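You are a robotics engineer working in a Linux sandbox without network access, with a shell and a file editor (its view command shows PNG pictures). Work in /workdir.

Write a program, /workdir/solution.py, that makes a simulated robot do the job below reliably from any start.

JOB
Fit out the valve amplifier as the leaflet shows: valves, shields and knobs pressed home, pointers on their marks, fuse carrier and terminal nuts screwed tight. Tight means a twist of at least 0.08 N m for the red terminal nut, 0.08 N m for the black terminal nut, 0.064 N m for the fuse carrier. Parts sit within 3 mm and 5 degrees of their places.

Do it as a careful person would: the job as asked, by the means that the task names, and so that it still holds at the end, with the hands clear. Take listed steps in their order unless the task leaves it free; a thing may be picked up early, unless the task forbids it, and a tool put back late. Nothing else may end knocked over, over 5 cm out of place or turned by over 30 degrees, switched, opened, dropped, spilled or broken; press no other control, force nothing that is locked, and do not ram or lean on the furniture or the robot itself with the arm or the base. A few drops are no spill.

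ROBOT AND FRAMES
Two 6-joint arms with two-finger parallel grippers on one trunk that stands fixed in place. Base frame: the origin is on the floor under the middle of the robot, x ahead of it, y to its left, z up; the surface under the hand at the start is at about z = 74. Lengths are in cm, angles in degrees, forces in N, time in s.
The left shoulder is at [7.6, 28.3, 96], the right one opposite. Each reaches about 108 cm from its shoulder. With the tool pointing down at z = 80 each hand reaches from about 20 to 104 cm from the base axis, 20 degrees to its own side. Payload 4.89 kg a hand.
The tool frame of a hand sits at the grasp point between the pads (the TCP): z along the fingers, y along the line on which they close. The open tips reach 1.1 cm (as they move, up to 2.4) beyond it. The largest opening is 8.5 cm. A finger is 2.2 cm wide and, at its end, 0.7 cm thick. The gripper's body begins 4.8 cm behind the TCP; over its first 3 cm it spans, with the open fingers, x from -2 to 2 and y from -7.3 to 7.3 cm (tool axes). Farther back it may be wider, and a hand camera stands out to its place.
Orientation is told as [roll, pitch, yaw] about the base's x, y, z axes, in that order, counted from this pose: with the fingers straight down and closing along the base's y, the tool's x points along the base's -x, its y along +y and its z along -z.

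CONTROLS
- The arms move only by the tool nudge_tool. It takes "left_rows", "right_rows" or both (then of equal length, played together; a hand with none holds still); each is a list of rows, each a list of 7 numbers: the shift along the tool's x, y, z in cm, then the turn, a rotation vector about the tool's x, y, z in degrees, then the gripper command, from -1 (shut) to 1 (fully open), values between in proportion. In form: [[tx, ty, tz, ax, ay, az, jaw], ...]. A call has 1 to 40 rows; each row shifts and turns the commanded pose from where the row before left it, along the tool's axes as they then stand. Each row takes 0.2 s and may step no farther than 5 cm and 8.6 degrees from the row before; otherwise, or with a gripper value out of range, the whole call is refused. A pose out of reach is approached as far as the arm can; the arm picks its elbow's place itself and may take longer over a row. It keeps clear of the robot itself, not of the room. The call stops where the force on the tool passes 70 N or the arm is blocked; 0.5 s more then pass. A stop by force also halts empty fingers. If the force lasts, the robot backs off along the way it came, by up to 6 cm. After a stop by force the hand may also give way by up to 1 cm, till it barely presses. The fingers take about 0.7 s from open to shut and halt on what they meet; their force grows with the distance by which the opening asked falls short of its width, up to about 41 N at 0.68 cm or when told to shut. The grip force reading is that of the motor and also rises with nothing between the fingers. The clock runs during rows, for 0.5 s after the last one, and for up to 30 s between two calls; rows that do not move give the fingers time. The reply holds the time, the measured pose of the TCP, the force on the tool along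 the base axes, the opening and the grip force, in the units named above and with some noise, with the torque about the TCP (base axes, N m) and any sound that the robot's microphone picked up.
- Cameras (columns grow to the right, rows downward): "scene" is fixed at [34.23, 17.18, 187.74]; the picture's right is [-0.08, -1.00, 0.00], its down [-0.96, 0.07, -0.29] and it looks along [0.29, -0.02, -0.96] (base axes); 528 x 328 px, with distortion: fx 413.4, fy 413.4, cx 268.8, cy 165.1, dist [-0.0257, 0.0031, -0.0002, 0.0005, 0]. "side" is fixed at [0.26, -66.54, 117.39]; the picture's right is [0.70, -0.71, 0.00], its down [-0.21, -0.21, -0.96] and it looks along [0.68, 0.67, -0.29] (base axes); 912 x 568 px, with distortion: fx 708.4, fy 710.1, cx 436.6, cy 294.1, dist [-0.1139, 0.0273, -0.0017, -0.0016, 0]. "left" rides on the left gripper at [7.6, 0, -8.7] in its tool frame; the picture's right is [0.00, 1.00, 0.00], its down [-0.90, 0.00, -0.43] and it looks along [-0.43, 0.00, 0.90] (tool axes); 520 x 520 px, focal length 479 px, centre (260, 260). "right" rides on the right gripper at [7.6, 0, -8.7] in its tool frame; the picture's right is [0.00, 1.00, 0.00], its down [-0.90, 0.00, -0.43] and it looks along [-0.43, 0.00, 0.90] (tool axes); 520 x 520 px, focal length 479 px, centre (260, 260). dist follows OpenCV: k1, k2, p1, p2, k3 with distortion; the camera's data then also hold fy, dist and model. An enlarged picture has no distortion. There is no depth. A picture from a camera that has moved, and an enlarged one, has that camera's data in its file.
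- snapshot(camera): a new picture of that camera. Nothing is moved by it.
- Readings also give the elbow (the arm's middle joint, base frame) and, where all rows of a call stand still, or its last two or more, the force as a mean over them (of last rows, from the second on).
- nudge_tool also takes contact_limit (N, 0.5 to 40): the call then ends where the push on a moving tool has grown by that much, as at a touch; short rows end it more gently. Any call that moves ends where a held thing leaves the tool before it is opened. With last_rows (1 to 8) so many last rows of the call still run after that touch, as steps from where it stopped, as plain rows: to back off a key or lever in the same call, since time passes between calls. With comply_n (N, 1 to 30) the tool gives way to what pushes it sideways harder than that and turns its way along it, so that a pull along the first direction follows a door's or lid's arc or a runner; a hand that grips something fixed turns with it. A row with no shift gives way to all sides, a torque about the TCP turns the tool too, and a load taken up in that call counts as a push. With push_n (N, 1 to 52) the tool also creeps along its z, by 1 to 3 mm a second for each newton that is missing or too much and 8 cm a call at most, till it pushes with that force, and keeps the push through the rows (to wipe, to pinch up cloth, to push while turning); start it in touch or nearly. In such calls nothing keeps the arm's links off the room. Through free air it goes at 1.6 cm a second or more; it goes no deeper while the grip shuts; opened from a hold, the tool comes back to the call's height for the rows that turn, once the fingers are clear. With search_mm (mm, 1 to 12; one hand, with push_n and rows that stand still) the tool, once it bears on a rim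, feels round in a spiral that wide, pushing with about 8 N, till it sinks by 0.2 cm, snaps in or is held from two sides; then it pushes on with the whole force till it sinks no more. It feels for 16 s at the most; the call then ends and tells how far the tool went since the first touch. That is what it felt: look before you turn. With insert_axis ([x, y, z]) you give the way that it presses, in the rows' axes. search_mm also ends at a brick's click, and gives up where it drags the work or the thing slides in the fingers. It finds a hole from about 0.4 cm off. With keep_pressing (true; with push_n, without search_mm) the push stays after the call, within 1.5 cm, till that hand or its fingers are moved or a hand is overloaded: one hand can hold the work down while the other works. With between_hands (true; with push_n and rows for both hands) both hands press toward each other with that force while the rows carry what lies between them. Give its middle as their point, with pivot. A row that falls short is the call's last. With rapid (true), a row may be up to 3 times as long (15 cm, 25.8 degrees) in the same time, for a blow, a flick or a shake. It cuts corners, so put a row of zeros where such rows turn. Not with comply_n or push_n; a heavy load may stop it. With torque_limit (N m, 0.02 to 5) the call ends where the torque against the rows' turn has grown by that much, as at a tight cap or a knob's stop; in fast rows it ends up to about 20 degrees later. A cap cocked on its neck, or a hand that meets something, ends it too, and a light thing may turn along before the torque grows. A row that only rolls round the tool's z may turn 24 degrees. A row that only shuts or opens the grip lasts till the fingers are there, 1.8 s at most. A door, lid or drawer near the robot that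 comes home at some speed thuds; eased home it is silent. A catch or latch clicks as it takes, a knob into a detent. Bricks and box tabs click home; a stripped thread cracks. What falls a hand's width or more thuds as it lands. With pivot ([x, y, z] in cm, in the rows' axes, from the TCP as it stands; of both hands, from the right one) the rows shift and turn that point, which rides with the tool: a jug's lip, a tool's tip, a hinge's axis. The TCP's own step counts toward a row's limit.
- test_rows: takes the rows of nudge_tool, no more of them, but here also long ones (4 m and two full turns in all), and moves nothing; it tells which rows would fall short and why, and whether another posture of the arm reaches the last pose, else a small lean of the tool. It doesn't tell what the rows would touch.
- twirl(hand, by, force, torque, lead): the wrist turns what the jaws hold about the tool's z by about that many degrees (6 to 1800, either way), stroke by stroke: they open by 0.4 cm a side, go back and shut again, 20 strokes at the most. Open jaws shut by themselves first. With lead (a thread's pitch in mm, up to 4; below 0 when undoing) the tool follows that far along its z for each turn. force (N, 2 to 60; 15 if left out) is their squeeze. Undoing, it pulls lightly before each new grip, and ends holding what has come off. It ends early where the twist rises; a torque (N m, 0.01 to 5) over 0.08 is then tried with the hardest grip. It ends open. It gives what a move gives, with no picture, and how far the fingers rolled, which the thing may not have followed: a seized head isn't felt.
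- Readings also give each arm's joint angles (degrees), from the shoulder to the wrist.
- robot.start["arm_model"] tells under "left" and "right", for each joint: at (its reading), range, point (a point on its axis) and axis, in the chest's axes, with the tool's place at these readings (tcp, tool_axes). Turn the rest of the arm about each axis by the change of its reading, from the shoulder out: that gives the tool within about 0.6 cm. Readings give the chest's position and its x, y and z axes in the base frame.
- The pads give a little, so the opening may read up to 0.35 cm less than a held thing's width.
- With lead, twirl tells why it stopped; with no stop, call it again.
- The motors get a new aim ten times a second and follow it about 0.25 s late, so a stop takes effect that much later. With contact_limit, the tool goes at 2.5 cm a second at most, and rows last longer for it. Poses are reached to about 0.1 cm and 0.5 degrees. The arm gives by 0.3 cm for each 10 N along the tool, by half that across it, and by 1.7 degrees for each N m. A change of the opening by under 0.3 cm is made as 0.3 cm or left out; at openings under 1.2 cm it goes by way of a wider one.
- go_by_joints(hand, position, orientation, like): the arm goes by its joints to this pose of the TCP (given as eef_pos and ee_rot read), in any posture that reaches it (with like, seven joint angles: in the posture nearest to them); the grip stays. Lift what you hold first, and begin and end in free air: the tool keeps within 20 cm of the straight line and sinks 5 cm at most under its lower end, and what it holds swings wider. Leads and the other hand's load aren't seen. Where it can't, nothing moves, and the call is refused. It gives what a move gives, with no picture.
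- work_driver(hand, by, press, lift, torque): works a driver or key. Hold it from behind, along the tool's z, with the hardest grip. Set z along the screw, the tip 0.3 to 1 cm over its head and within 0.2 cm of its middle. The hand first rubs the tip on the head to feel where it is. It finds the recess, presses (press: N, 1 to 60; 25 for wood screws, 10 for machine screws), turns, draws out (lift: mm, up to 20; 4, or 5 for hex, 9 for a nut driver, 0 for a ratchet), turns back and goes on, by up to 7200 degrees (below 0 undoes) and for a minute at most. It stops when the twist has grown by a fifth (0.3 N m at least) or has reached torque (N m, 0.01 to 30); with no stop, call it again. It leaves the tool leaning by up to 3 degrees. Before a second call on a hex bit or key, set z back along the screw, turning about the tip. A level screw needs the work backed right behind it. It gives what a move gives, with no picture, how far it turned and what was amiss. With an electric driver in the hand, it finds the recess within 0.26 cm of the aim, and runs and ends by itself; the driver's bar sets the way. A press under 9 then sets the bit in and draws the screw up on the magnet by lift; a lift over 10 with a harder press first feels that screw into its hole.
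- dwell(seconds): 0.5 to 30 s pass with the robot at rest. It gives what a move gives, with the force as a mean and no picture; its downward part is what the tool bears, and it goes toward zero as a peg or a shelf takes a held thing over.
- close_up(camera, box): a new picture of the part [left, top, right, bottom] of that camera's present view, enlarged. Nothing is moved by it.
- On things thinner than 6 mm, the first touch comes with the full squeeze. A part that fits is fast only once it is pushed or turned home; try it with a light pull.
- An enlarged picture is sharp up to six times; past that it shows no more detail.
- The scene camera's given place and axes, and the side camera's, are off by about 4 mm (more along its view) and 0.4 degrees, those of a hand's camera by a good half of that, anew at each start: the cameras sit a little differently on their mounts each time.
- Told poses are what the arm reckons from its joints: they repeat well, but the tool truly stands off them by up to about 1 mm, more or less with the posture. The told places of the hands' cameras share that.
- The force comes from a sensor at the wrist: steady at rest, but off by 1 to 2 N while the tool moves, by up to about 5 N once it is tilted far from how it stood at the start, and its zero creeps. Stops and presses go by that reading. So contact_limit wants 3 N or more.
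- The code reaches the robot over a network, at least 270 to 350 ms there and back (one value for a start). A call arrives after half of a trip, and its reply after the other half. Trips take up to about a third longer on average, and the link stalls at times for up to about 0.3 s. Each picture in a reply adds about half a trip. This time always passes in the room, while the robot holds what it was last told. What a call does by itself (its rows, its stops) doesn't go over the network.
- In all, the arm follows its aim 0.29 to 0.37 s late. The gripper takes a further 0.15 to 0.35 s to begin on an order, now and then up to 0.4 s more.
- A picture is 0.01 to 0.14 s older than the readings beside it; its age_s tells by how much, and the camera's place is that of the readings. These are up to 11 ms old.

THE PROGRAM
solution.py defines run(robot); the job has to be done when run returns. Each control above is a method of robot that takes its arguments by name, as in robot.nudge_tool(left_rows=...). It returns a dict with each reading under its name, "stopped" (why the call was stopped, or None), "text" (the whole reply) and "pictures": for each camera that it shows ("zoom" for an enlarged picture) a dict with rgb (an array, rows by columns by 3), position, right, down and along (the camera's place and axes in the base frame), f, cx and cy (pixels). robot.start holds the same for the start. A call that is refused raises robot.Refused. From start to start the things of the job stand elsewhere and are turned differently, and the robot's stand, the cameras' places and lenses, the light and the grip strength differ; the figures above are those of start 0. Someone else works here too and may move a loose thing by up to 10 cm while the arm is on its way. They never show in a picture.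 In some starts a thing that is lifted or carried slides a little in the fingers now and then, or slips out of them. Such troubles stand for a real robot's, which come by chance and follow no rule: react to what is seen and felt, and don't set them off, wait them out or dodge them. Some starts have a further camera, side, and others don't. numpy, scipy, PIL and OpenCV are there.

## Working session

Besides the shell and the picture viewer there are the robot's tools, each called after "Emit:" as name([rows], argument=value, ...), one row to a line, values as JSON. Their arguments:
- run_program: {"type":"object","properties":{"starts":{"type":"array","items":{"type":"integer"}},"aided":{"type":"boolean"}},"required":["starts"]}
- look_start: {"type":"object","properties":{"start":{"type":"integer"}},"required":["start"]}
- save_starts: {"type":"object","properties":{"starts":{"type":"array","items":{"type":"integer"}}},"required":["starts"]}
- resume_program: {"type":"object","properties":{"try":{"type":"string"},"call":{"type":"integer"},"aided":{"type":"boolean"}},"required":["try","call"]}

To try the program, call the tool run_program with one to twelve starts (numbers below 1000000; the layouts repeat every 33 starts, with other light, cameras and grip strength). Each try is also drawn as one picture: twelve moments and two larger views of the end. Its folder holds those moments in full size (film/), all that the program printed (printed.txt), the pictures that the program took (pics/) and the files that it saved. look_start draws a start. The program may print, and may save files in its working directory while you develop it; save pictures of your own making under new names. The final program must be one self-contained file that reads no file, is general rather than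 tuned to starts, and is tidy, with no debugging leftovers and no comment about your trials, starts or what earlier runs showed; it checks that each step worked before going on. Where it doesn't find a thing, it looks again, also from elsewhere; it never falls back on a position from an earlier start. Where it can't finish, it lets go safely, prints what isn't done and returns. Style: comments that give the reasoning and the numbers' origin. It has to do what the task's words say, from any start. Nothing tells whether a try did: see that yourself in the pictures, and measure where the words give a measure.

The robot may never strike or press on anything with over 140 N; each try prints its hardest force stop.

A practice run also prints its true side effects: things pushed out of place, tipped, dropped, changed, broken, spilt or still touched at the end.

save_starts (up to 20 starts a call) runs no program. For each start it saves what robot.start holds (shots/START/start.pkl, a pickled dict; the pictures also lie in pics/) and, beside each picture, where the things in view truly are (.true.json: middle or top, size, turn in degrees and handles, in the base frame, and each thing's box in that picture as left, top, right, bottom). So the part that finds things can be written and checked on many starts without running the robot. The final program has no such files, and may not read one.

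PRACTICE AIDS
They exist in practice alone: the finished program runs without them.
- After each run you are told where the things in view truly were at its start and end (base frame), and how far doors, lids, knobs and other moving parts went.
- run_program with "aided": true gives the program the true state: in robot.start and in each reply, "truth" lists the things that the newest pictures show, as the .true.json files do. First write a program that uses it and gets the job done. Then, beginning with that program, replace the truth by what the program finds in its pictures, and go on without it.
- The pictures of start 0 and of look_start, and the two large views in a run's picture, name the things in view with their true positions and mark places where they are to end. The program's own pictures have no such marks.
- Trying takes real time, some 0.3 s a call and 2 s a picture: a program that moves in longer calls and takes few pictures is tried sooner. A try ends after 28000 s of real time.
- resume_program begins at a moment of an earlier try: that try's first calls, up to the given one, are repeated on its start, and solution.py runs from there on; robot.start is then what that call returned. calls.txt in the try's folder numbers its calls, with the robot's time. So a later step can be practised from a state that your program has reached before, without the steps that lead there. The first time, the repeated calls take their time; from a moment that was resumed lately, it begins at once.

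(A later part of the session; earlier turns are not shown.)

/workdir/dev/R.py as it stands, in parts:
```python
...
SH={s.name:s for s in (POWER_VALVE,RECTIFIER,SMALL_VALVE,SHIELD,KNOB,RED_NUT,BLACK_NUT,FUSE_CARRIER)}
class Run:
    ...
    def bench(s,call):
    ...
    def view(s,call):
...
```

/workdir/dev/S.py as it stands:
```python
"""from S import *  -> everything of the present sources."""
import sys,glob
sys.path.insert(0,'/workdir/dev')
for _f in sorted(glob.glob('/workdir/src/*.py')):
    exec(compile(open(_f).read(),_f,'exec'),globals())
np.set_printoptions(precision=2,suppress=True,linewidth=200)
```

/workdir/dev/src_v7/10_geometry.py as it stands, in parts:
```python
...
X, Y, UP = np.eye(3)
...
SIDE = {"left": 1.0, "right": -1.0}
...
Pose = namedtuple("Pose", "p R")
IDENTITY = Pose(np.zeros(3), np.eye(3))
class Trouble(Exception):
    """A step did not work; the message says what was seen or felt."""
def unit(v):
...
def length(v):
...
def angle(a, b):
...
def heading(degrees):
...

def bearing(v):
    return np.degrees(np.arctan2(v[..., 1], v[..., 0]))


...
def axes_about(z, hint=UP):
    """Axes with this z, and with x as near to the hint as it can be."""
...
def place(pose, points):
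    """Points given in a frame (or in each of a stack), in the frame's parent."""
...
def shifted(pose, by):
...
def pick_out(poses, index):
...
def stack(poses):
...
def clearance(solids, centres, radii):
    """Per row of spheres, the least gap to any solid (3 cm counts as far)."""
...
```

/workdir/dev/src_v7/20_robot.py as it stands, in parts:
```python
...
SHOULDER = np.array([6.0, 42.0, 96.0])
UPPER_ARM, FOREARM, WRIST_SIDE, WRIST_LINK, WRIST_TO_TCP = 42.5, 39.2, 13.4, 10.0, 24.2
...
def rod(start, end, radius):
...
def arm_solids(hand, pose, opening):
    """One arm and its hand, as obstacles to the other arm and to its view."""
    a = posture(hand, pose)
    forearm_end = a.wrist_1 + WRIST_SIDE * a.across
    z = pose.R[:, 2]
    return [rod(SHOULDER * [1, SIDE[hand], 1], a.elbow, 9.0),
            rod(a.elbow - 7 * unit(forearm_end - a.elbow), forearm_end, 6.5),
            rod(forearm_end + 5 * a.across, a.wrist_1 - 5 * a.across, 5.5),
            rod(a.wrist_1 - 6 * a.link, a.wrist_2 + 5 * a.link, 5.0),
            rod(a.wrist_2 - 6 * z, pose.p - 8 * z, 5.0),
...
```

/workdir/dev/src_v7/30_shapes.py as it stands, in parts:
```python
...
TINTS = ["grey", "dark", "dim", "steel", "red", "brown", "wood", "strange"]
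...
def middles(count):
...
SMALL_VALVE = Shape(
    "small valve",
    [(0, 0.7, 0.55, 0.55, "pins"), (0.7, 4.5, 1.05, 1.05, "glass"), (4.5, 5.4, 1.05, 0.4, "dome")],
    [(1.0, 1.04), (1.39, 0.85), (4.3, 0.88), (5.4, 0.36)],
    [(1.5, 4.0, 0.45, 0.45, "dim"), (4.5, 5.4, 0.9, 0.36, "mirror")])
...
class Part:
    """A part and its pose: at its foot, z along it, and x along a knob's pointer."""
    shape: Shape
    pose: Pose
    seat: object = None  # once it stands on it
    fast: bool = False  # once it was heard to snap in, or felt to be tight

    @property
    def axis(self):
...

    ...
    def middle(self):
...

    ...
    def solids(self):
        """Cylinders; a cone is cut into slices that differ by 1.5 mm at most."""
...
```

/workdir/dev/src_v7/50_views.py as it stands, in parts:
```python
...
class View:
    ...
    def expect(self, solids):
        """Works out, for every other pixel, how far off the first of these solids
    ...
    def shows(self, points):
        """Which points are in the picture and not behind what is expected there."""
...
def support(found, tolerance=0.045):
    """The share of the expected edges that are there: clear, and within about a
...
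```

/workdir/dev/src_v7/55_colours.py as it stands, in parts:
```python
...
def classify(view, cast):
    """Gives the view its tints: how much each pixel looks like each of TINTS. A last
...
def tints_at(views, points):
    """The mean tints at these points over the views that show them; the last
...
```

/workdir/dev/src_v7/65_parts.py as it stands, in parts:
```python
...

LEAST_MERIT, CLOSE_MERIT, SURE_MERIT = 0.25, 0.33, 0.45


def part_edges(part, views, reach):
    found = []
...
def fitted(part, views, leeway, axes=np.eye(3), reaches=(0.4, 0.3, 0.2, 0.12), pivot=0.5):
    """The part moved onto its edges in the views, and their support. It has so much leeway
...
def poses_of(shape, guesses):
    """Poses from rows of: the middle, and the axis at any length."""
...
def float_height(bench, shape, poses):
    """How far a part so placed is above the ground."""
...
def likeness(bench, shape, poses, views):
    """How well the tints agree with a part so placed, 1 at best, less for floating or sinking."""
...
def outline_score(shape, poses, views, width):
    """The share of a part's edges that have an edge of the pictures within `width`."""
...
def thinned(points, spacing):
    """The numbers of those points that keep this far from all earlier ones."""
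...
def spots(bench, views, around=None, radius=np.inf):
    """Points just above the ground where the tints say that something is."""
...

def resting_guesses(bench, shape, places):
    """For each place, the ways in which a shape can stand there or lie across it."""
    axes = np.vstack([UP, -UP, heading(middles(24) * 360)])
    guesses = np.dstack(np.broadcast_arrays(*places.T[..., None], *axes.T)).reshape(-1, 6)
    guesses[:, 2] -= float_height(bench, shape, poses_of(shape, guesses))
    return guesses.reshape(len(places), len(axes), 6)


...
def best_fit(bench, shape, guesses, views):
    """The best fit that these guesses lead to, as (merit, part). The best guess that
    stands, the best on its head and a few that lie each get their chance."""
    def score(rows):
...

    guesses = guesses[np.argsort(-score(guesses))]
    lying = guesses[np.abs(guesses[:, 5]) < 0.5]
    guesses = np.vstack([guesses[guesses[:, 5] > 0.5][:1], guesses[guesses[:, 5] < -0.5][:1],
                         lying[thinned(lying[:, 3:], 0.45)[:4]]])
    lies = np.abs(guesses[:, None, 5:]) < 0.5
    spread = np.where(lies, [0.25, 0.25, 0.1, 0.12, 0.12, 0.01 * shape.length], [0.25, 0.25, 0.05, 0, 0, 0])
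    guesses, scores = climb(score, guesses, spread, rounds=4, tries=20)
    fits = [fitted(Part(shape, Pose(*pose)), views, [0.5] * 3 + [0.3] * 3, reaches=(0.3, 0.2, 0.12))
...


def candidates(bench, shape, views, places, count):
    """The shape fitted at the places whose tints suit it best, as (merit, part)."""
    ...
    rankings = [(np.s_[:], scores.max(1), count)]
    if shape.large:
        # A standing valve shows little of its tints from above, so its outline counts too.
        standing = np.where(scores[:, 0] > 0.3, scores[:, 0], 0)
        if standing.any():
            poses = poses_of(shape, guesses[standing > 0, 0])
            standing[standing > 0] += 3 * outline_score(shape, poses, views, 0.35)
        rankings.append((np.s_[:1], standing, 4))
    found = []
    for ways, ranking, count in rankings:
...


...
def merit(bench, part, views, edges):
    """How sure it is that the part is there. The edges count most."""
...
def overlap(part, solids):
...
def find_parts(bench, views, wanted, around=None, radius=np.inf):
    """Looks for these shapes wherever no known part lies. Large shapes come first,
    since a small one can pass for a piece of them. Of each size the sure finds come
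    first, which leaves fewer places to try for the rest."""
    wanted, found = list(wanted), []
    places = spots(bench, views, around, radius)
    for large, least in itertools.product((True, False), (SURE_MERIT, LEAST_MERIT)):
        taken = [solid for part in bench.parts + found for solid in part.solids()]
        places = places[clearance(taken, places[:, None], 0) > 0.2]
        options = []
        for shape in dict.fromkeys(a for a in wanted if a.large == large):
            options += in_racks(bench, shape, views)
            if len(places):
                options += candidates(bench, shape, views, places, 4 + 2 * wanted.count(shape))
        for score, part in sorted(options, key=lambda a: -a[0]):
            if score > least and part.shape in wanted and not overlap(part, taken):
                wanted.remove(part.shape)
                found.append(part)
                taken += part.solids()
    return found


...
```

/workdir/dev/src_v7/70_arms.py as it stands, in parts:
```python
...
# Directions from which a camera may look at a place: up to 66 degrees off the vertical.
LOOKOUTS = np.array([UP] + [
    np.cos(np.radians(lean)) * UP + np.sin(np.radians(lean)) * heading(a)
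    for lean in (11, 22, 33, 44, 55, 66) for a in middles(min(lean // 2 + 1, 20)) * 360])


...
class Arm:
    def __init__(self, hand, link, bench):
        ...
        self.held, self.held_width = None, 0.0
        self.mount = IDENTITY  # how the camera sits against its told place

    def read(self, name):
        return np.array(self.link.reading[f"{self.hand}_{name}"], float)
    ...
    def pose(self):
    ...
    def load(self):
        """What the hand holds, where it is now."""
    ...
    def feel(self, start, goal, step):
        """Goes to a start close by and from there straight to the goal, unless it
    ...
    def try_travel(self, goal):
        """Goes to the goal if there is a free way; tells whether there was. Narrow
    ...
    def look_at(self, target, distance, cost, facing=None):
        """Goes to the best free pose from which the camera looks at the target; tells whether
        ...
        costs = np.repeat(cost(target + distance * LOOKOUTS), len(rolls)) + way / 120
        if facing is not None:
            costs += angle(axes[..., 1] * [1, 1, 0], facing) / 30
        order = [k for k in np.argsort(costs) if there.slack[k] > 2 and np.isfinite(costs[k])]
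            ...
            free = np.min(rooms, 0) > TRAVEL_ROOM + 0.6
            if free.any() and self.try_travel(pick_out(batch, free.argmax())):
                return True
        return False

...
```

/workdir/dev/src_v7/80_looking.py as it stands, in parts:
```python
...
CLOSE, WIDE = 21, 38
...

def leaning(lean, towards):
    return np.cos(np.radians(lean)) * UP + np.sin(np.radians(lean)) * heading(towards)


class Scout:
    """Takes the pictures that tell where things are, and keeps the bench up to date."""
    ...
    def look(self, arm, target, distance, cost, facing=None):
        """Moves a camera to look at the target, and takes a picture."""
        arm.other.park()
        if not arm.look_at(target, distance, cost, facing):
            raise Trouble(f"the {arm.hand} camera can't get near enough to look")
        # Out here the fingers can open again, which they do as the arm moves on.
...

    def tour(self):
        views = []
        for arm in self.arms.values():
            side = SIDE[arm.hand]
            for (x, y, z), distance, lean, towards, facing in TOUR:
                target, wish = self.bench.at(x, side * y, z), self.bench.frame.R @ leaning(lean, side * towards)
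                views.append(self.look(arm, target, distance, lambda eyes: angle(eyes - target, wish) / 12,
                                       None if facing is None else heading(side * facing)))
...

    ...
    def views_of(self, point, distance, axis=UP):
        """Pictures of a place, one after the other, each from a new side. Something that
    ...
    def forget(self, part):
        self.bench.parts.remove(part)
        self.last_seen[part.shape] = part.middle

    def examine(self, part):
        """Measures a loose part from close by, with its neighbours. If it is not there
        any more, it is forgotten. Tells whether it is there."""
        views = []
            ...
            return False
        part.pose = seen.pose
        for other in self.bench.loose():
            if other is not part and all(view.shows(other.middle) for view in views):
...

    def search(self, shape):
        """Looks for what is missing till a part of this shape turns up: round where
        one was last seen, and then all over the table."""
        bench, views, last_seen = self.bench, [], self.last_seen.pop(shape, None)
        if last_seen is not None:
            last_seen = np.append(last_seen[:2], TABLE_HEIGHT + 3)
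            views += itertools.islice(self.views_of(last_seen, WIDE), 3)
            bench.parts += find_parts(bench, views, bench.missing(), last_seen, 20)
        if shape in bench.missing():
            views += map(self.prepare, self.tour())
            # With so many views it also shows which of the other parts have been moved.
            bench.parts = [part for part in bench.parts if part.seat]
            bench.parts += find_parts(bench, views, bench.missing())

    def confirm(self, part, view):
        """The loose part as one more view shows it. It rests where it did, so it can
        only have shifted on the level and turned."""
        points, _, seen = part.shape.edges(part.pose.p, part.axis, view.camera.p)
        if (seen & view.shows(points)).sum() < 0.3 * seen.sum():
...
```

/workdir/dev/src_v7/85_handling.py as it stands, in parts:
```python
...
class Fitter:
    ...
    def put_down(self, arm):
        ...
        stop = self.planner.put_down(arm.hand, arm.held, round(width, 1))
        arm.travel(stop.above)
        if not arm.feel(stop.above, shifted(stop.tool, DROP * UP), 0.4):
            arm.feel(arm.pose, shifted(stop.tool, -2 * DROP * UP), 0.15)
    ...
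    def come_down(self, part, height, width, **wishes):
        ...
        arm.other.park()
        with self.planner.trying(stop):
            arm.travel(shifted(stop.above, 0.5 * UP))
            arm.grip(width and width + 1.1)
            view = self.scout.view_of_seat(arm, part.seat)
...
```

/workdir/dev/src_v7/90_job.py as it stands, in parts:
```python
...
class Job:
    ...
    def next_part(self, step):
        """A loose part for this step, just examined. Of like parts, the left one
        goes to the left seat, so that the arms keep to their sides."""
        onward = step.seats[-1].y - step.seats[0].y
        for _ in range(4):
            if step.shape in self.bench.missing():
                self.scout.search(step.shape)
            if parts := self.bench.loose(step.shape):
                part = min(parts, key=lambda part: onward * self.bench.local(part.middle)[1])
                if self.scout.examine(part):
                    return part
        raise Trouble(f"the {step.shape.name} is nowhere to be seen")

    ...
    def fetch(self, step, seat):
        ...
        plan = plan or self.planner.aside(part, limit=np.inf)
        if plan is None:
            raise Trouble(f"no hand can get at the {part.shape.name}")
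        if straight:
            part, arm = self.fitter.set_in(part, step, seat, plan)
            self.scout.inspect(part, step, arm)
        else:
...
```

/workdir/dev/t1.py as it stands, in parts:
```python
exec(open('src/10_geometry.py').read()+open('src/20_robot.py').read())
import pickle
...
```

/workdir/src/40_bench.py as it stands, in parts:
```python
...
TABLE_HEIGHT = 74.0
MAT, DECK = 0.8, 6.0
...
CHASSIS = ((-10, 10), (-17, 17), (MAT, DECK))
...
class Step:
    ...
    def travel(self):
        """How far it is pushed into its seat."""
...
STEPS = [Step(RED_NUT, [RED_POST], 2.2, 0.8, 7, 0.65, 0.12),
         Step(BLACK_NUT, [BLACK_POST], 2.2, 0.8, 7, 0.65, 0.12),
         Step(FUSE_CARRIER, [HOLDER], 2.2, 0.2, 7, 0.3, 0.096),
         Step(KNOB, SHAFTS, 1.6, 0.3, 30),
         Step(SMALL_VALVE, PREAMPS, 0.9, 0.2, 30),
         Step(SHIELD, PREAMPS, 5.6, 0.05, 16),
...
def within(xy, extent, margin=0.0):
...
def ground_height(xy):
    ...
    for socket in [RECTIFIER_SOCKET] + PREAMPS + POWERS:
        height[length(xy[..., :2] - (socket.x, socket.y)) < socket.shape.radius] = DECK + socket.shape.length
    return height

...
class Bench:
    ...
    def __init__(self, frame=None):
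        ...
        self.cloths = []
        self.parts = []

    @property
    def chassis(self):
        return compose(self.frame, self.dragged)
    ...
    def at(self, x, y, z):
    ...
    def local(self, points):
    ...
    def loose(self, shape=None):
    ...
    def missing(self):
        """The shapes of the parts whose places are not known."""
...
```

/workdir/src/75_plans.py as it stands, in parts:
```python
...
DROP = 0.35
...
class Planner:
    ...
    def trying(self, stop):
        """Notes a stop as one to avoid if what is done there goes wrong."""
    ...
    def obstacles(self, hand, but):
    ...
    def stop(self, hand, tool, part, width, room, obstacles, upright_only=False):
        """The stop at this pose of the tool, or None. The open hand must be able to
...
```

```bash
cd /workdir/dev; O=b python v.py 027_start13 344,346,348 78.9,-15.1,81 14; O=c python v.py 027_start30 290,292,294 65,-9.6,81 14; python -c "
import cv2,numpy as np
cv2.imwrite('/workdir/view/a.png',np.vstack([cv2.imread('/workdir/view/b.png'),cv2.imread('/workdir/view/c.png')]))"
cat > fsv.py <<'E'
from R import *
def case(run,call,calls,shape,middle,yaw):
    r=Run(run); b=r.bench(call); casts=r.states[0]['casts']
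    gone=min(b.loose(shape),key=lambda p:length(p.middle-middle)); b.parts.remove(gone)
    views=[r.view(c) for c in calls]
    for v in views: v.expect(b.obstacles(but=b.loose())); classify(v,casts[v.source])
    return r,b,views
if __name__=='__main__':
  for run,call,calls,m in (('027_start13',341,(344,346,348),(78.9,-15.1,81.0)),('027_start30',286,(290,292,294),(65,-9.6,81.0))):
    m=np.array(m); r,b,views=case(run,call,calls,SMALL_VALVE,m,0)
    pl=spots(b,views,m,20); print(run,len(pl),'near',pl[length(pl-m)<3].round(1).tolist())
    g=resting_guesses(b,SMALL_VALVE,m[None])[0]
    s,p=best_fit(b,SMALL_VALVE,g,views); print('  direct',round(s,2),p.middle,p.axis,'edges',round(support(part_edges(p,views,.12)),2),'like',likeness(b,p.shape,stack([p.pose]),views),'float',float_height(b,p.shape,stack([p.pose])))
    print('  tints',dict(zip(TINTS+['n'],tints_at(views,place(p.pose,p.shape.inside)).mean(0).round(2).tolist())))
    print('  cands',[(round(float(s),2),p.middle.round(1).tolist()) for s,p in candidates(b,SMALL_VALVE,views,pl,6)])
E
python fsv.py
```

```text
027_start13 294 near [[78.5, -13.3, 81.1], [78.9, -12.5, 81.1], [77.7, -15.3, 81.1], [77.7, -14.5, 81.1], [77.3, -16.1, 81.1], [77.3, -13.3, 81.1], [79.7, -13.3, 81.1], [78.5, -14.1, 81.1], [78.1, -16.5, 81.1], [79.7, -17.3, 81.1], [78.5, -14.9, 81.1]]
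  direct 0.2 [ 78.29 -14.24  82.48] [-0.06 -0.08 -1.  ] edges 0.29 like [0.49] float [-0.29]
  tints {'grey': 0.24, 'dark': 0.17, 'dim': 0.53, 'steel': 0.18, 'red': 0.0, 'brown': 0.04, 'wood': 0.11, 'strange': 0.0, 'n': 2.71}
  cands [(0.2, [94.4, -18.3, 77.6]), (0.22, [95.4, -20.7, 76.7]), (0.22, [96.5, -7.3, 75.0]), (0.21, [81.9, -3.3, 82.2]), (0.14, [93.2, -13.4, 81.2]), (0.2, [94.2, -17.9, 77.5])]
027_start30 253 near [[62.9, -9.5, 80.9], [66.9, -9.1, 82.1], [62.5, -11.1, 80.9], [62.9, -10.3, 80.9], [66.5, -9.5, 80.9], [67.7, -9.1, 82.1], [65.7, -8.7, 80.9]]
  direct 0.09 [64.97 -9.37 82.64] [ 0.1   0.05 -0.99] edges 0.22 like [0.05] float [0.1]
  tints {'grey': 0.16, 'dark': 0.05, 'dim': 0.05, 'steel': 0.16, 'red': 0.0, 'brown': 0.0, 'wood': 0.0, 'strange': 0.0, 'n': 2.51}
  cands [(0.27, [82.4, -0.7, 74.8]), (0.26, [81.1, -17.8, 75.0]), (0.28, [79.4, -17.9, 75.8]), (0.29, [79.3, -3.0, 75.5]), (0.28, [79.8, -5.6, 75.6]), (0.26, [81.9, -3.2, 75.1])]
```

View /workdir/view/a.png

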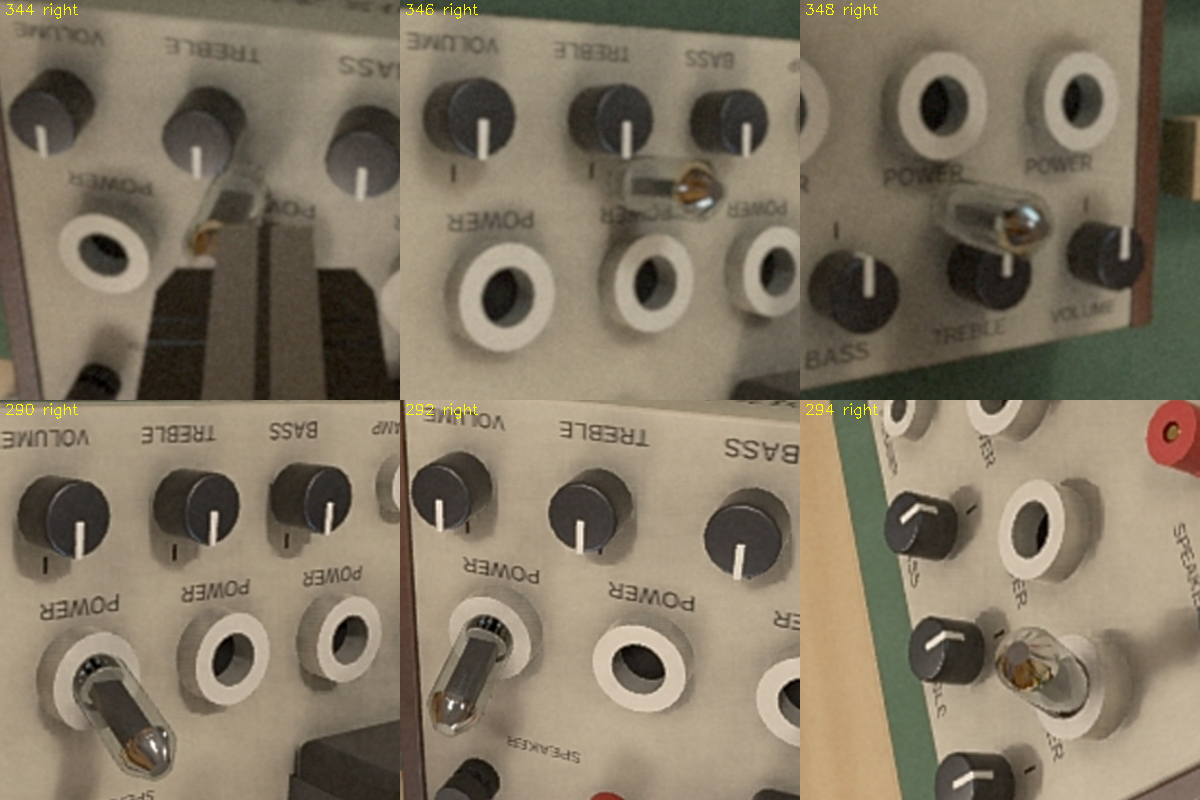

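```bash
cd /workdir/dev; cat > lost.py <<'E'
"""lost.py [SRC]: the local search after every slip or forced drop in the aided runs, against the truth"""
import sys,glob,re,time
import S
if len(sys.argv)>1 and sys.argv[1]!='-':
    for f in sorted(glob.glob(sys.argv[1]+'/*.py')): exec(compile(open(f).read(),f,'exec'),S.__dict__)
from R import *
NAMES={'small valve':SMALL_VALVE}
good=tot=0
for d in sorted(glob.glob('/workdir/runs/'+(sys.argv[2] if len(sys.argv)>2 else '027')+'*')):
    r=Run(os.path.basename(d))
    for c,l in r.calls('has slipped out'):
        shape=SH[re.search('TROUBLE the (.*) has slipped',l)[1]]
        nxt=[(k,x) for k,x in r.calls('find_parts') if k>c][:1]
        if not nxt or nxt[0][0]>c+12: continue
        calls=[k for k in r.pics if c<k<=nxt[0][0]][-3:]
        b=r.bench(c); h=r.pics[calls[0]][1]
        T={}
        for k in calls:
            for t in r.log[k-1][2].get('truth',[]):
                if t['name']==shape.name: T[tuple(np.round(t['middle'],0))]=np.array(t['middle'])
        known=[p.middle for p in b.parts if p.shape is shape]
        new=[m for m in T.values() if min(length(m-a) for a in known)>1.2]
        hand='left' if 'left_rows' in r.log[c-1][1] else 'right'
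        around=np.array(r.log[c-1][2][hand+'_eef_pos']); around[2]=77
        step=next(s for s in STEPS if s.shape is shape); onward=step.seats[-1].y-step.seats[0].y
        b.parts.remove(min(b.loose(shape),key=lambda p:onward*b.local(p.middle)[1]))
        views=[r.view(k) for k in calls]
        for v in views: v.expect(b.obstacles(but=b.loose())); classify(v,r.states[0]['casts'][v.source])
        t=time.time(); f=find_parts(b,views,[shape],around,20); t=time.time()-t
        err=min((length(f[0].middle-m) for m in new),default=-1) if f else None
        m=f and merit(b,f[0],views,support(part_edges(f[0],views,.12)))
        ok=err is not None and 0<=err<0.6; good+=ok; tot+=1
        if not ok or m<0.45: print(d[-8:],c,shape.name,'true',[b.local(a).round(1).tolist() for a in new],'found',f and (b.local(f[0].middle).round(1).tolist(),f[0].axis.round(2).tolist(),round(float(m),2)),'OK' if ok else 'MISS','%.0fs'%t)
print(good,'of',tot)
E
python - <<'E'
import pickle
L=pickle.load(open('/workdir/runs/027_start30/log.pkl','rb')); print(str(L[289][2]['truth'][:2])[:500])
E
python lost.py 2>&1 | tail -20
```

```text
[{'name': 'rectifier valve', 'centre': [68.5, 28.9, 76.7], 'size': [4.2, 4.0, 10.9], 'yaw': 10.0, 'tilt': 87, 'foot_top_z': [74.4, 79.0]}, {'name': 'power valve', 'centre': [74.0, 35.0, 79.9], 'size': [3.3, 3.3, 9.7], 'yaw': -90.0, 'tilt': 0, 'foot_top_z': [75.1, 84.8]}]
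Traceback (most recent call last):
  File "/workdir/dev/lost.py", line 20, in <module>
    if t['name']==shape.name: T[tuple(np.round(t['middle'],0))]=np.array(t['middle'])
                                                                         ~^^^^^^^^^^
KeyError: 'middle'
```

```bash
cd /workdir/dev; sed -i "s/t\['middle'\]/t['centre']/g" lost.py; python lost.py 2>&1 | tail -20
```

```text
_start13 342 small valve true [[-4.2, -6.6, 8.7]] found [] MISS 1s
7_start2 71 black terminal nut true [[3.7, -5.2, 6.9]] found ([3.7, -5.3, 6.9], [-0.55, -0.83, 0.09], 0.36) OK 1s
7_start2 303 small valve true [[-4.5, 14.9, 7.1]] found [] MISS 1s
_start20 53 red terminal nut true [[2.6, 3.9, 6.9]] found ([2.8, 3.8, 6.9], [-0.04, 0.27, 0.96], 0.31) OK 0s
_start20 453 small valve true [[-3.0, 20.4, 1.8]] found ([-3.0, 20.2, 1.9], [0.15, 0.99, 0.02], 0.39) OK 1s
_start23 467 power valve true [[2.9, -11.7, 7.6]] found ([2.7, -11.7, 7.6], [0.33, -0.95, -0.01], 0.38) OK 2s
_start23 510 power valve true [[25.4, -33.3, 1.6]] found ([25.4, -33.2, 1.7], [-0.36, -0.93, -0.07], 0.37) OK 2s
_start26 427 power valve true [[-27.6, 6.0, 1.5], [4.8, 18.3, 5.7]] found [] MISS 1s
7_start3 277 valve shield true [[2.1, 4.7, 7.8]] found ([2.0, 5.1, 7.2], [0.08, -0.98, -0.15], 0.25) MISS 1s
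7_start3 388 power valve true [[-1.4, 10.0, 7.6]] found ([-1.4, 9.9, 7.5], [-0.93, 0.38, -0.04], 0.37) OK 2s
_start30 287 small valve true [[-0.2, -11.8, 8.8]] found ([11.1, -0.9, 1.6], [-0.02, 1.0, -0.0], 0.3) MISS 1s
7_start7 73 black terminal nut true [[-3.9, -5.9, 6.9]] found ([-3.7, -5.9, 6.9], [0.16, 0.06, -0.98], 0.33) OK 1s
28 of 33
```

```bash
cd /workdir/dev; python - <<'E'
p='/workdir/src/65_parts.py'; s=open(p).read()
def sub(old,new):
    global s
    assert s.count(old)==1,old; s=s.replace(old,new)
sub('''def resting_guesses(bench, shape, places):
    """For each place, the ways in which a shape can stand there or lie across it."""
    axes = np.vstack([UP, -UP, heading(middles(24) * 360)])
    guesses = np.dstack(np.broadcast_arrays(*places.T[..., None], *axes.T)).reshape(-1, 6)
    guesses[:, 2] -= float_height(bench, shape, poses_of(shape, guesses))
    return guesses.reshape(len(places), len(axes), 6)
''','''def resting_guesses(bench, shape, places):
    """For each place, the ways in which a shape can rest there."""
    guesses = np.dstack(np.broadcast_arrays(*places.T[..., None], *RESTING_AXES.T)).reshape(-1, 6)
    guesses[:, 2] -= float_height(bench, shape, poses_of(shape, guesses))
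    return guesses.reshape(len(places), len(RESTING_AXES), 6)
''')
sub('''LEAST_MERIT, CLOSE_MERIT, SURE_MERIT = 0.25, 0.33, 0.45
''','''LEAST_MERIT, CLOSE_MERIT, SURE_MERIT = 0.25, 0.33, 0.45
# A part may stand, stand on its head or lie. One that has fallen may also lean, in a hole or on a neighbour.
RESTING_AXES = np.vstack([UP, -UP, heading(middles(24) * 360), leaning(20, middles(8) * 360)])
''')
sub('''    """The best fit that these guesses lead to, as (merit, part). The best guess that
    stands, the best on its head and a few that lie each get their chance."""''',
'''    """The best fit that these guesses lead to, as (merit, part). The best guess that stands,
    the best that leans, the best on its head and a few that lie each get their chance."""''')
sub('''    lying = guesses[np.abs(guesses[:, 5]) < 0.5]
    guesses = np.vstack([guesses[guesses[:, 5] > 0.5][:1], guesses[guesses[:, 5] < -0.5][:1],
                         lying[thinned(lying[:, 3:], 0.45)[:4]]])
    lies = np.abs(guesses[:, None, 5:]) < 0.5
    spread = np.where(lies, [0.25, 0.25, 0.1, 0.12, 0.12, 0.01 * shape.length], [0.25, 0.25, 0.05, 0, 0, 0])
''','''    standing, leans, lying, on_its_head = (guesses[np.isclose(guesses[:, 5], z, atol=0.03)] for z in (1, 0.94, 0, -1))
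    guesses = np.vstack([standing[:1], leans[:1], on_its_head[:1], lying[thinned(lying[:, 3:], 0.45)[:4]]])
    rise = np.abs(guesses[:, None, 5:])
    spread = np.select([rise < 0.5, rise < 0.97], [[0.25, 0.25, 0.1, 0.12, 0.12, 0.01 * shape.length],
                                                   [0.25, 0.25, 0.4, 0.08, 0.08, 0]], [0.25, 0.25, 0.05, 0, 0, 0])
''')
sub('''    if shape.large:
        # A standing valve shows little of its tints from above, so its outline counts too.
        standing = np.where(scores[:, 0] > 0.3, scores[:, 0], 0)
        if standing.any():
            poses = poses_of(shape, guesses[standing > 0, 0])
            standing[standing > 0] += 3 * outline_score(shape, poses, views, 0.35)
        rankings.append((np.s_[:1], standing, 4))
''','''    if not shape.stubby:
        # A standing valve shows little of its tints from above, so its outline counts too.
        upright = RESTING_AXES[:, 2] > 0.5
        standing = np.where(scores[:, upright] > 0.3, scores[:, upright], 0)
        if standing.any():
            poses = poses_of(shape, guesses[:, upright][standing > 0])
            standing[standing > 0] += 3 * outline_score(shape, poses, views, 0.35)
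        rankings.append((upright, standing.max(1), 4))
''')
open(p,'w').write(s)
p='/workdir/src/80_looking.py'; s=open(p).read()
sub('''def leaning(lean, towards):
    return np.cos(np.radians(lean)) * UP + np.sin(np.radians(lean)) * heading(towards)


''','')
open(p,'w').write(s)
p='/workdir/src/10_geometry.py'; s=open(p).read()
sub('''def bearing(v):''','''def leaning(lean, towards):
    return np.cos(np.radians(lean)) * UP + np.sin(np.radians(lean)) * heading(towards)


def bearing(v):''')
open(p,'w').write(s)
p='/workdir/src/70_arms.py'; s=open(p).read()
sub('''LOOKOUTS = np.array([UP] + [
    np.cos(np.radians(lean)) * UP + np.sin(np.radians(lean)) * heading(a)
    for lean in (11, 22, 33, 44, 55, 66) for a in middles(min(lean // 2 + 1, 20)) * 360])
''','''LOOKOUTS = np.vstack([leaning(lean, middles(min(lean // 2 + 1, 20)) * 360) for lean in range(0, 67, 11)])
''')
open(p,'w').write(s)
E
python lost.py 2>&1 | tail -20
```

```text
_start13 342 small valve true [[-4.2, -6.6, 8.7]] found ([-4.3, -6.5, 8.6], [0.03, -0.04, 1.0], 0.34) OK 1s
_start13 623 power valve true [[3.4, -13.4, 7.6]] found ([3.4, -13.2, 7.5], [-0.25, 0.97, -0.06], 0.45) OK 2s
7_start2 71 black terminal nut true [[3.7, -5.2, 6.9]] found ([3.8, -5.3, 6.9], [-0.61, -0.79, 0.05], 0.38) OK 1s
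7_start2 303 small valve true [[-4.5, 14.9, 7.1]] found [] MISS 1s
_start20 53 red terminal nut true [[2.6, 3.9, 6.9]] found ([2.8, 3.8, 6.9], [-0.04, 0.28, 0.96], 0.3) OK 0s
_start20 453 small valve true [[-3.0, 20.4, 1.8]] found ([-2.9, 20.1, 2.1], [0.07, 0.99, -0.12], 0.36) OK 1s
_start23 467 power valve true [[2.9, -11.7, 7.6]] found ([2.7, -11.6, 7.5], [0.33, -0.94, -0.02], 0.39) OK 3s
_start23 510 power valve true [[25.4, -33.3, 1.6]] found ([25.4, -33.3, 1.7], [-0.35, -0.93, -0.07], 0.37) OK 2s
_start26 427 power valve true [[-27.6, 6.0, 1.5], [4.8, 18.3, 5.7]] found ([4.8, 18.7, 5.8], [-0.02, -0.02, 1.0], 0.3) OK 2s
7_start3 277 valve shield true [[2.1, 4.7, 7.8]] found ([1.1, 3.5, 9.4], [-0.29, -0.35, 0.89], 0.21) MISS 1s
7_start3 388 power valve true [[-1.4, 10.0, 7.6]] found ([-1.4, 9.9, 7.5], [-0.93, 0.37, -0.05], 0.38) OK 2s
_start30 287 small valve true [[-0.2, -11.8, 8.8]] found ([11.1, -2.1, 1.7], [0.03, -0.98, 0.17], 0.27) MISS 1s
7_start7 73 black terminal nut true [[-3.9, -5.9, 6.9]] found ([-3.8, -5.8, 6.7], [0.81, 0.59, 0.01], 0.36) OK 1s
30 of 33
```

```bash
cd /workdir/dev; cat > f30.py <<'E'
from fsv import *
m=np.array([67.8,-13.8,82.8]); r,b,views=case('027_start30',286,(290,292,294),SMALL_VALVE,m,0)
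print([t for t in r.log[289][2]['truth'] if t['name']=='small valve'])
pl=spots(b,views,m,20); print(pl[length((pl-m)[:,:2])<2].round(1).tolist())
g=resting_guesses(b,SMALL_VALVE,m[None])[0]; P=poses_of(SMALL_VALVE,g)
print(likeness(b,SMALL_VALVE,P,views)[[0,*range(26,34)]], outline_score(SMALL_VALVE,P,views,.35)[[0,*range(26,34)]], g[0])
s,p=best_fit(b,SMALL_VALVE,g,views); print('  direct',round(s,2),p.middle,p.axis,'edges',round(support(part_edges(p,views,.12)),2),'like',likeness(b,p.shape,stack([p.pose]),views),'float',float_height(b,p.shape,stack([p.pose])))
for ax in leaning(12,np.array([0.,20,-20])):
    p,e=fitted(Part(SMALL_VALVE,Pose(m-2.7*ax,axes_about(ax))),views,[.5]*3+[.3]*3); print(p.middle,p.axis,round(e,2),likeness(b,p.shape,stack([p.pose]),views),float_height(b,p.shape,stack([p.pose])))
E
python f30.py
```

```text
[{'name': 'small valve', 'centre': [61.3, 6.8, 82.9], 'size': [2.1, 2.0, 5.4], 'yaw': -89.0, 'tilt': 1, 'foot_top_z': [80.2, 85.6]}, {'name': 'small valve', 'centre': [67.9, -13.8, 82.6], 'size': [2.1, 2.0, 5.4], 'yaw': -93.0, 'tilt': 29, 'foot_top_z': [79.7, 85.5]}]
[[68.5, -14.3, 82.1], [66.5, -13.1, 82.1], [68.1, -13.1, 82.1], [68.9, -15.1, 80.9], [69.3, -14.3, 80.9], [66.5, -14.7, 82.1], [68.9, -13.1, 82.1], [67.7, -14.7, 82.1]]
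[0.58 0.56 0.57 0.6  0.59 0.56 0.56 0.49 0.54] [0.62 0.59 0.64 0.66 0.61 0.57 0.54 0.59 0.59] [ 67.8  -13.8   83.71   0.     0.     1.  ]
  direct 0.23 [ 68.11 -13.77  83.57] [0.08 0.2  0.98] edges 0.3 like [0.65] float [-0.2]
[ 67.76 -13.87  82.71] [0.27 0.03 0.96] 0.38 [0.16] [-1.05]
[ 67.67 -13.78  82.85] [0.21 0.09 0.97] 0.44 [0.22] [-0.92]
[ 67.75 -13.99  82.81] [ 0.28 -0.07  0.96] 0.43 [0.26] [-0.95]
```

```bash
cd /workdir/dev; python - <<'E'
def sub(old,new):
    global s
    assert s.count(old)==1,old; s=s.replace(old,new)
p='/workdir/src/40_bench.py'; s=open(p).read()
sub('''        height[length(xy[..., :2] - (socket.x, socket.y)) < socket.shape.radius] = DECK + socket.shape.length
''','''        # A socket's ring is 0.8 cm wide, and bears a part whose middle is a little way over its hole.
        inside = socket.shape.radius - length(xy[..., :2] - (socket.x, socket.y))
        height[(inside > 0) & (inside < 1.2)] = DECK + socket.shape.length
''')
open(p,'w').write(s)
p='/workdir/src/65_parts.py'; s=open(p).read()
sub('leaning(20, middles(8) * 360)','leaning(25, middles(8) * 360)')
sub('''    standing, leans, lying, on_its_head = (guesses[np.isclose(guesses[:, 5], z, atol=0.03)] for z in (1, 0.94, 0, -1))
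''','''    on_its_head, lying, leans, standing = (guesses[np.digitize(guesses[:, 5], (-0.5, 0.5, 0.97)) == k] for k in range(4))
''')
open(p,'w').write(s)
E
python f30.py | tail -4; python lost.py 2>&1 | grep "MISS\| of "
```

```text
  direct 0.22 [ 68.06 -13.74  83.6 ] [0.07 0.24 0.97] edges 0.29 like [0.64] float [-0.16]
[ 67.76 -13.87  82.71] [0.27 0.03 0.96] 0.38 [0.43] [0.15]
[ 67.67 -13.78  82.85] [0.21 0.09 0.97] 0.44 [0.41] [0.28]
[ 67.75 -13.99  82.81] [ 0.28 -0.07  0.96] 0.43 [0.47] [0.25]
7_start2 303 small valve true [[-4.5, 14.9, 7.1]] found [] MISS 1s
7_start3 277 valve shield true [[2.1, 4.7, 7.8]] found ([1.5, 3.2, 9.3], [-0.26, -0.48, 0.84], 0.18) MISS 1s
_start30 287 small valve true [[-0.2, -11.8, 8.8]] found ([11.9, 1.9, 3.4], [0.37, -0.42, 0.83], 0.24) MISS 1s
30 of 33
```

```bash
cd /workdir/dev; cat >> f30.py <<'E'
print('---')
m=np.array([67.9,-13.8,82.6])
for ax in leaning(29,np.array([0.,15,-15])):
    p,e=fitted(Part(SMALL_VALVE,Pose(m-2.7*ax,axes_about(ax))),views,[.5]*3+[.3]*3); P=stack([p.pose]); print(p.middle,p.axis,round(e,2),likeness(b,p.shape,P,views),float_height(b,p.shape,P),outline_score(SMALL_VALVE,P,views,.15),outline_score(SMALL_VALVE,P,views,.35))
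print(g[26:,2], [ (v.shows(p.middle)) for v in views])
E
python f30.py | sed -n '/---/,$p'; sed -n 80,174p ../src/50_views.py | grep -n "def climb" -A22
```

```text
---
[ 67.93 -13.89  82.55] [ 0.49 -0.03  0.87] 0.53 [0.14] [-1.08] [0.64] [0.73]
[ 67.9  -13.87  82.64] [0.42 0.02 0.91] 0.49 [0.16] [-1.05] [0.65] [0.73]
[ 67.92 -13.88  82.56] [ 0.5  -0.04  0.87] 0.51 [0.14] [-1.07] [0.64] [0.73]
[83.69 83.69 83.69 83.69 83.69 83.69 83.69 83.69] [np.True_, np.True_, np.True_]
5:def climb(score, guesses, spread, rounds=6, tries=40):
6-    """Improves each guess by random steps that shrink; gives guesses and scores."""
7-    rows = np.arange(len(guesses))
8-    for k in range(rounds):
9-        steps = RANDOM.standard_normal((len(guesses), tries, guesses.shape[1]))
10-        steps[:, 0] = 0
11-        nearby = guesses[:, None] + steps * np.array(spread) * 0.7 ** k
12-        scores = score(nearby.reshape(-1, guesses.shape[1])).reshape(-1, tries)
13-        guesses, best = nearby[rows, scores.argmax(1)], scores.max(1)
14-    return guesses, best
15-
16-
17-def grid(*ranges):
18-    return np.array(list(itertools.product(*ranges)), float)
19-
20-
21-def crispness(view, points, tangents, width):
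22-    """For each point, from 0 to 1: is there an edge within `width` cm of it?"""
23-    pixels, depth = view.project(points)
24-    step = view.across(pixels, tangents) * np.maximum(width * view.f / depth, 1.2)[..., None]
25-    contrast = length(sample(view.colour, pixels + step) - sample(view.colour, pixels - step))
26-    return contrast / (contrast + 0.2)
27-
```

```bash
cd /workdir; cp dev/src_v7/65_parts.py src/65_parts.py; python - <<'E'
def edit(name,*pairs):
    p='/workdir/src/'+name; s=open(p).read()
    for old,new in pairs:
        assert s.count(old)==1,old; s=s.replace(old,new)
    open(p,'w').write(s)
edit('40_bench.py',('''        # A socket's ring is 0.8 cm wide, and bears a part whose middle is a little way over its hole.
        inside = socket.shape.radius - length(xy[..., :2] - (socket.x, socket.y))
        height[(inside > 0) & (inside < 1.2)] = DECK + socket.shape.length
''','''        height[length(xy[..., :2] - (socket.x, socket.y)) < socket.shape.radius] = DECK + socket.shape.length
'''),('''        self.parts = []

''','''        self.parts = []
        self.mirages = []  # doubtful finds that came to nothing

'''))
edit('30_shapes.py',('''    fast: bool = False  # once it was heard to snap in, or felt to be tight
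''','''    fast: bool = False  # once it was heard to snap in, or felt to be tight
    doubtful: bool = False  # while a shadow or an edge may have been taken for it
'''))
edit('65_parts.py',('''    if shape.large:
        # A standing valve''','''    if not shape.stubby:
        # A standing valve'''),
('''    first, which leaves fewer places to try for the rest."""
    wanted, found = list(wanted), []
    places = spots(bench, views, around, radius)
    for large, least in itertools.product((True, False), (SURE_MERIT, LEAST_MERIT)):
        taken = [solid for part in bench.parts + found for solid in part.solids()]
        places = places[clearance(taken, places[:, None], 0) > 0.2]
        options = []
''','''    first, which leaves fewer places to try for the rest. Where there was a mirage
    before, only a sure find counts."""
    wanted, found = list(wanted), []
    all_places = spots(bench, views, around, radius)
    for large, doubtful in itertools.product((True, False), (False, True)):
        taken = [solid for part in bench.parts + found + bench.mirages * doubtful for solid in part.solids()]
        places = all_places[clearance(taken, all_places[:, None], 0) > 0.2]
        options = []
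'''),
('''                options += candidates(bench, shape, views, places, 4 + 2 * wanted.count(shape))
''','''                # The fewer parts are left, the more places can be tried for each.
                options += candidates(bench, shape, views, places, max(4 + 2 * wanted.count(shape), 16 // len(wanted)))
'''),
('''            if score > least and part.shape in wanted and not overlap(part, taken):
                wanted.remove(part.shape)
                found.append(part)
''','''            if score > (LEAST_MERIT if doubtful else SURE_MERIT) and part.shape in wanted and not overlap(part, taken):
                wanted.remove(part.shape)
                found.append(replace(part, doubtful=doubtful))
'''))
edit('20_robot.py',('''    z = pose.R[:, 2]
    return [rod(SHOULDER * [1, SIDE[hand], 1], a.elbow, 9.0),
''','''    shoulder, z = SHOULDER * [1, SIDE[hand], 1], pose.R[:, 2]
    # The upper arm runs beside the line from shoulder to elbow, as far off as the wrist is.
    beside, beyond = -WRIST_SIDE * a.across, 7 * unit(a.elbow - shoulder)
    return [rod(shoulder, a.elbow, 9.0), rod(shoulder + beside - beyond, a.elbow + beside + beyond, 9.0),
'''))
edit('70_arms.py',('''        self.mount = IDENTITY  # how the camera sits against its told place
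''','''        self.mount = IDENTITY  # how the camera sits against its told place
        self.balked = []  # places to look from that it set out for and did not reach
'''),
('''        if facing is not None:
            costs += angle(axes''','''        costs += sum(3 * (length(poses.p - p) < 10) for p in self.balked)
        if facing is not None:
            costs += angle(axes'''),
('''            if free.any() and self.try_travel(pick_out(batch, free.argmax())):
                return True
''','''            goal = pick_out(batch, free.argmax())
            try:
                if free.any() and self.try_travel(goal):
                    return True
            except Trouble:
                self.balked.append(goal.p)
                raise
'''))
edit('80_looking.py',('''        if not arm.look_at(target, distance, cost, facing):
''','''        # Among tall things the hand may have to stay farther off.
        if not any(arm.look_at(target, distance + more, cost, facing) for more in (0, 6, 12)):
'''),
('''    def tour(self):
        views = []
''','''    def tour(self, repeat=0):
        """Pictures of the whole table. Each repeat looks more aslant, and from another side."""
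        views = []
'''),
('''                target, wish = self.bench.at(x, side * y, z), self.bench.frame.R @ leaning(lean, side * towards)
''','''                target = self.bench.at(x, side * y, z)
                wish = self.bench.frame.R @ leaning(lean + 8 * repeat, side * (towards + 90 * repeat))
'''),
('''        self.bench.parts.remove(part)
        self.last_seen[part.shape] = part.middle
''','''        self.bench.parts.remove(part)
        if part.doubtful:
            self.bench.mirages.append(part)
        if not part.doubtful or part.shape not in self.last_seen:
            self.last_seen[part.shape] = part.middle
'''),
('''        part.pose = seen.pose
        for other in''','''        part.pose, part.doubtful = seen.pose, score < SURE_MERIT
        for other in'''),
('''    def search(self, shape):
        """Looks for what is missing till a part of this shape turns up: round where
        one was last seen, and then all over the table."""
        bench, views, last_seen = self.bench, [], self.last_seen.pop(shape, None)
        if last_seen is not None:
            last_seen = np.append(last_seen[:2], TABLE_HEIGHT + 3)
            views += itertools.islice(self.views_of(last_seen, WIDE), 3)
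            bench.parts += find_parts(bench, views, bench.missing(), last_seen, 20)
        if shape in bench.missing():
            views += map(self.prepare, self.tour())
''','''    def search(self, shape, repeat):
        """Looks for what is missing till a part of this shape turns up: round where one was last
        seen, from nearer at each repeat, and then all over the table. After a mirage it does both."""
        bench, views = self.bench, []
        if shape in self.last_seen:
            last_seen = np.append(self.last_seen[shape][:2], TABLE_HEIGHT + 3)
            views += itertools.islice(self.views_of(last_seen, WIDE - 4 * repeat), 3)
            bench.parts += find_parts(bench, views, bench.missing(), last_seen, 20)
        if shape in bench.missing() or bench.mirages:
            views += map(self.prepare, self.tour(repeat))
'''),
('''            bench.parts += find_parts(bench, views, bench.missing())

    def confirm''','''            bench.parts += find_parts(bench, views, bench.missing())
        if shape in bench.missing():
            # There is nothing else like it, so the mirages deserve a second look.
            bench.mirages.clear()

    def confirm'''))
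edit('85_handling.py',('''        arm.travel(stop.above)
        if not arm.feel(stop.above, shifted(stop.tool, DROP''','''        with self.planner.trying(stop):
            arm.travel(stop.above)
        if not arm.feel(stop.above, shifted(stop.tool, DROP'''))
edit('90_job.py',('''        """A loose part for this step, just examined. Of like parts, the left one
        goes to the left seat, so that the arms keep to their sides."""
        onward = step.seats[-1].y - step.seats[0].y
        for _ in range(4):
            if step.shape in self.bench.missing():
                self.scout.search(step.shape)
            if parts := self.bench.loose(step.shape):
                part = min(parts, key=lambda part: onward * self.bench.local(part.middle)[1])
                if self.scout.examine(part):
                    return part
''','''        """A loose part for this step, just examined. One that has fallen on the chassis comes first,
        lest others wall it in. Else the left one goes to the left seat, so that the arms keep to their sides."""
        onward = step.seats[-1].y - step.seats[0].y
        for repeat in range(4):
            if step.shape in self.bench.missing():
                self.scout.search(step.shape, repeat)
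            places = {part: self.bench.local(part.middle) for part in self.bench.loose(step.shape)}
            if places:
                part = min(places, key=lambda part: (not within(places[part], CHASSIS), onward * places[part][1]))
                if self.scout.examine(part):
                    return part
'''),
('''        if plan is None:
            raise Trouble(f"no hand can get at the {part.shape.name}")
''','''        if plan is None:
            if part.doubtful:
                self.scout.forget(part)
            raise Trouble(f"no hand can get at the {part.shape.name}")
'''),
('''                else:
                    return
''','''                else:
                    self.bench.mirages.clear()
                    return
'''))
E
awk 'length>120 {print FILENAME": "FNR": "length}' src/*.py; awk '{print length}' src/*.py | sort -n | tail -8 | tr '\n' ' '; cd dev; python lost.py 2>&1 | grep "MISS\| of "
```

```text
114 114 114 114 114 116 119 119 7_start2 303 small valve true [[-4.5, 14.9, 7.1]] found ([13.4, 14.0, 1.0], [0.03, -1.0, -0.08], 0.29) MISS 2s
7_start3 277 valve shield true [[2.1, 4.7, 7.8]] found [] MISS 1s
_start30 287 small valve true [[-0.2, -11.8, 8.8]] found ([11.1, -1.0, 1.7], [-0.04, 1.0, 0.02], 0.3) MISS 2s
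30 of 33
```

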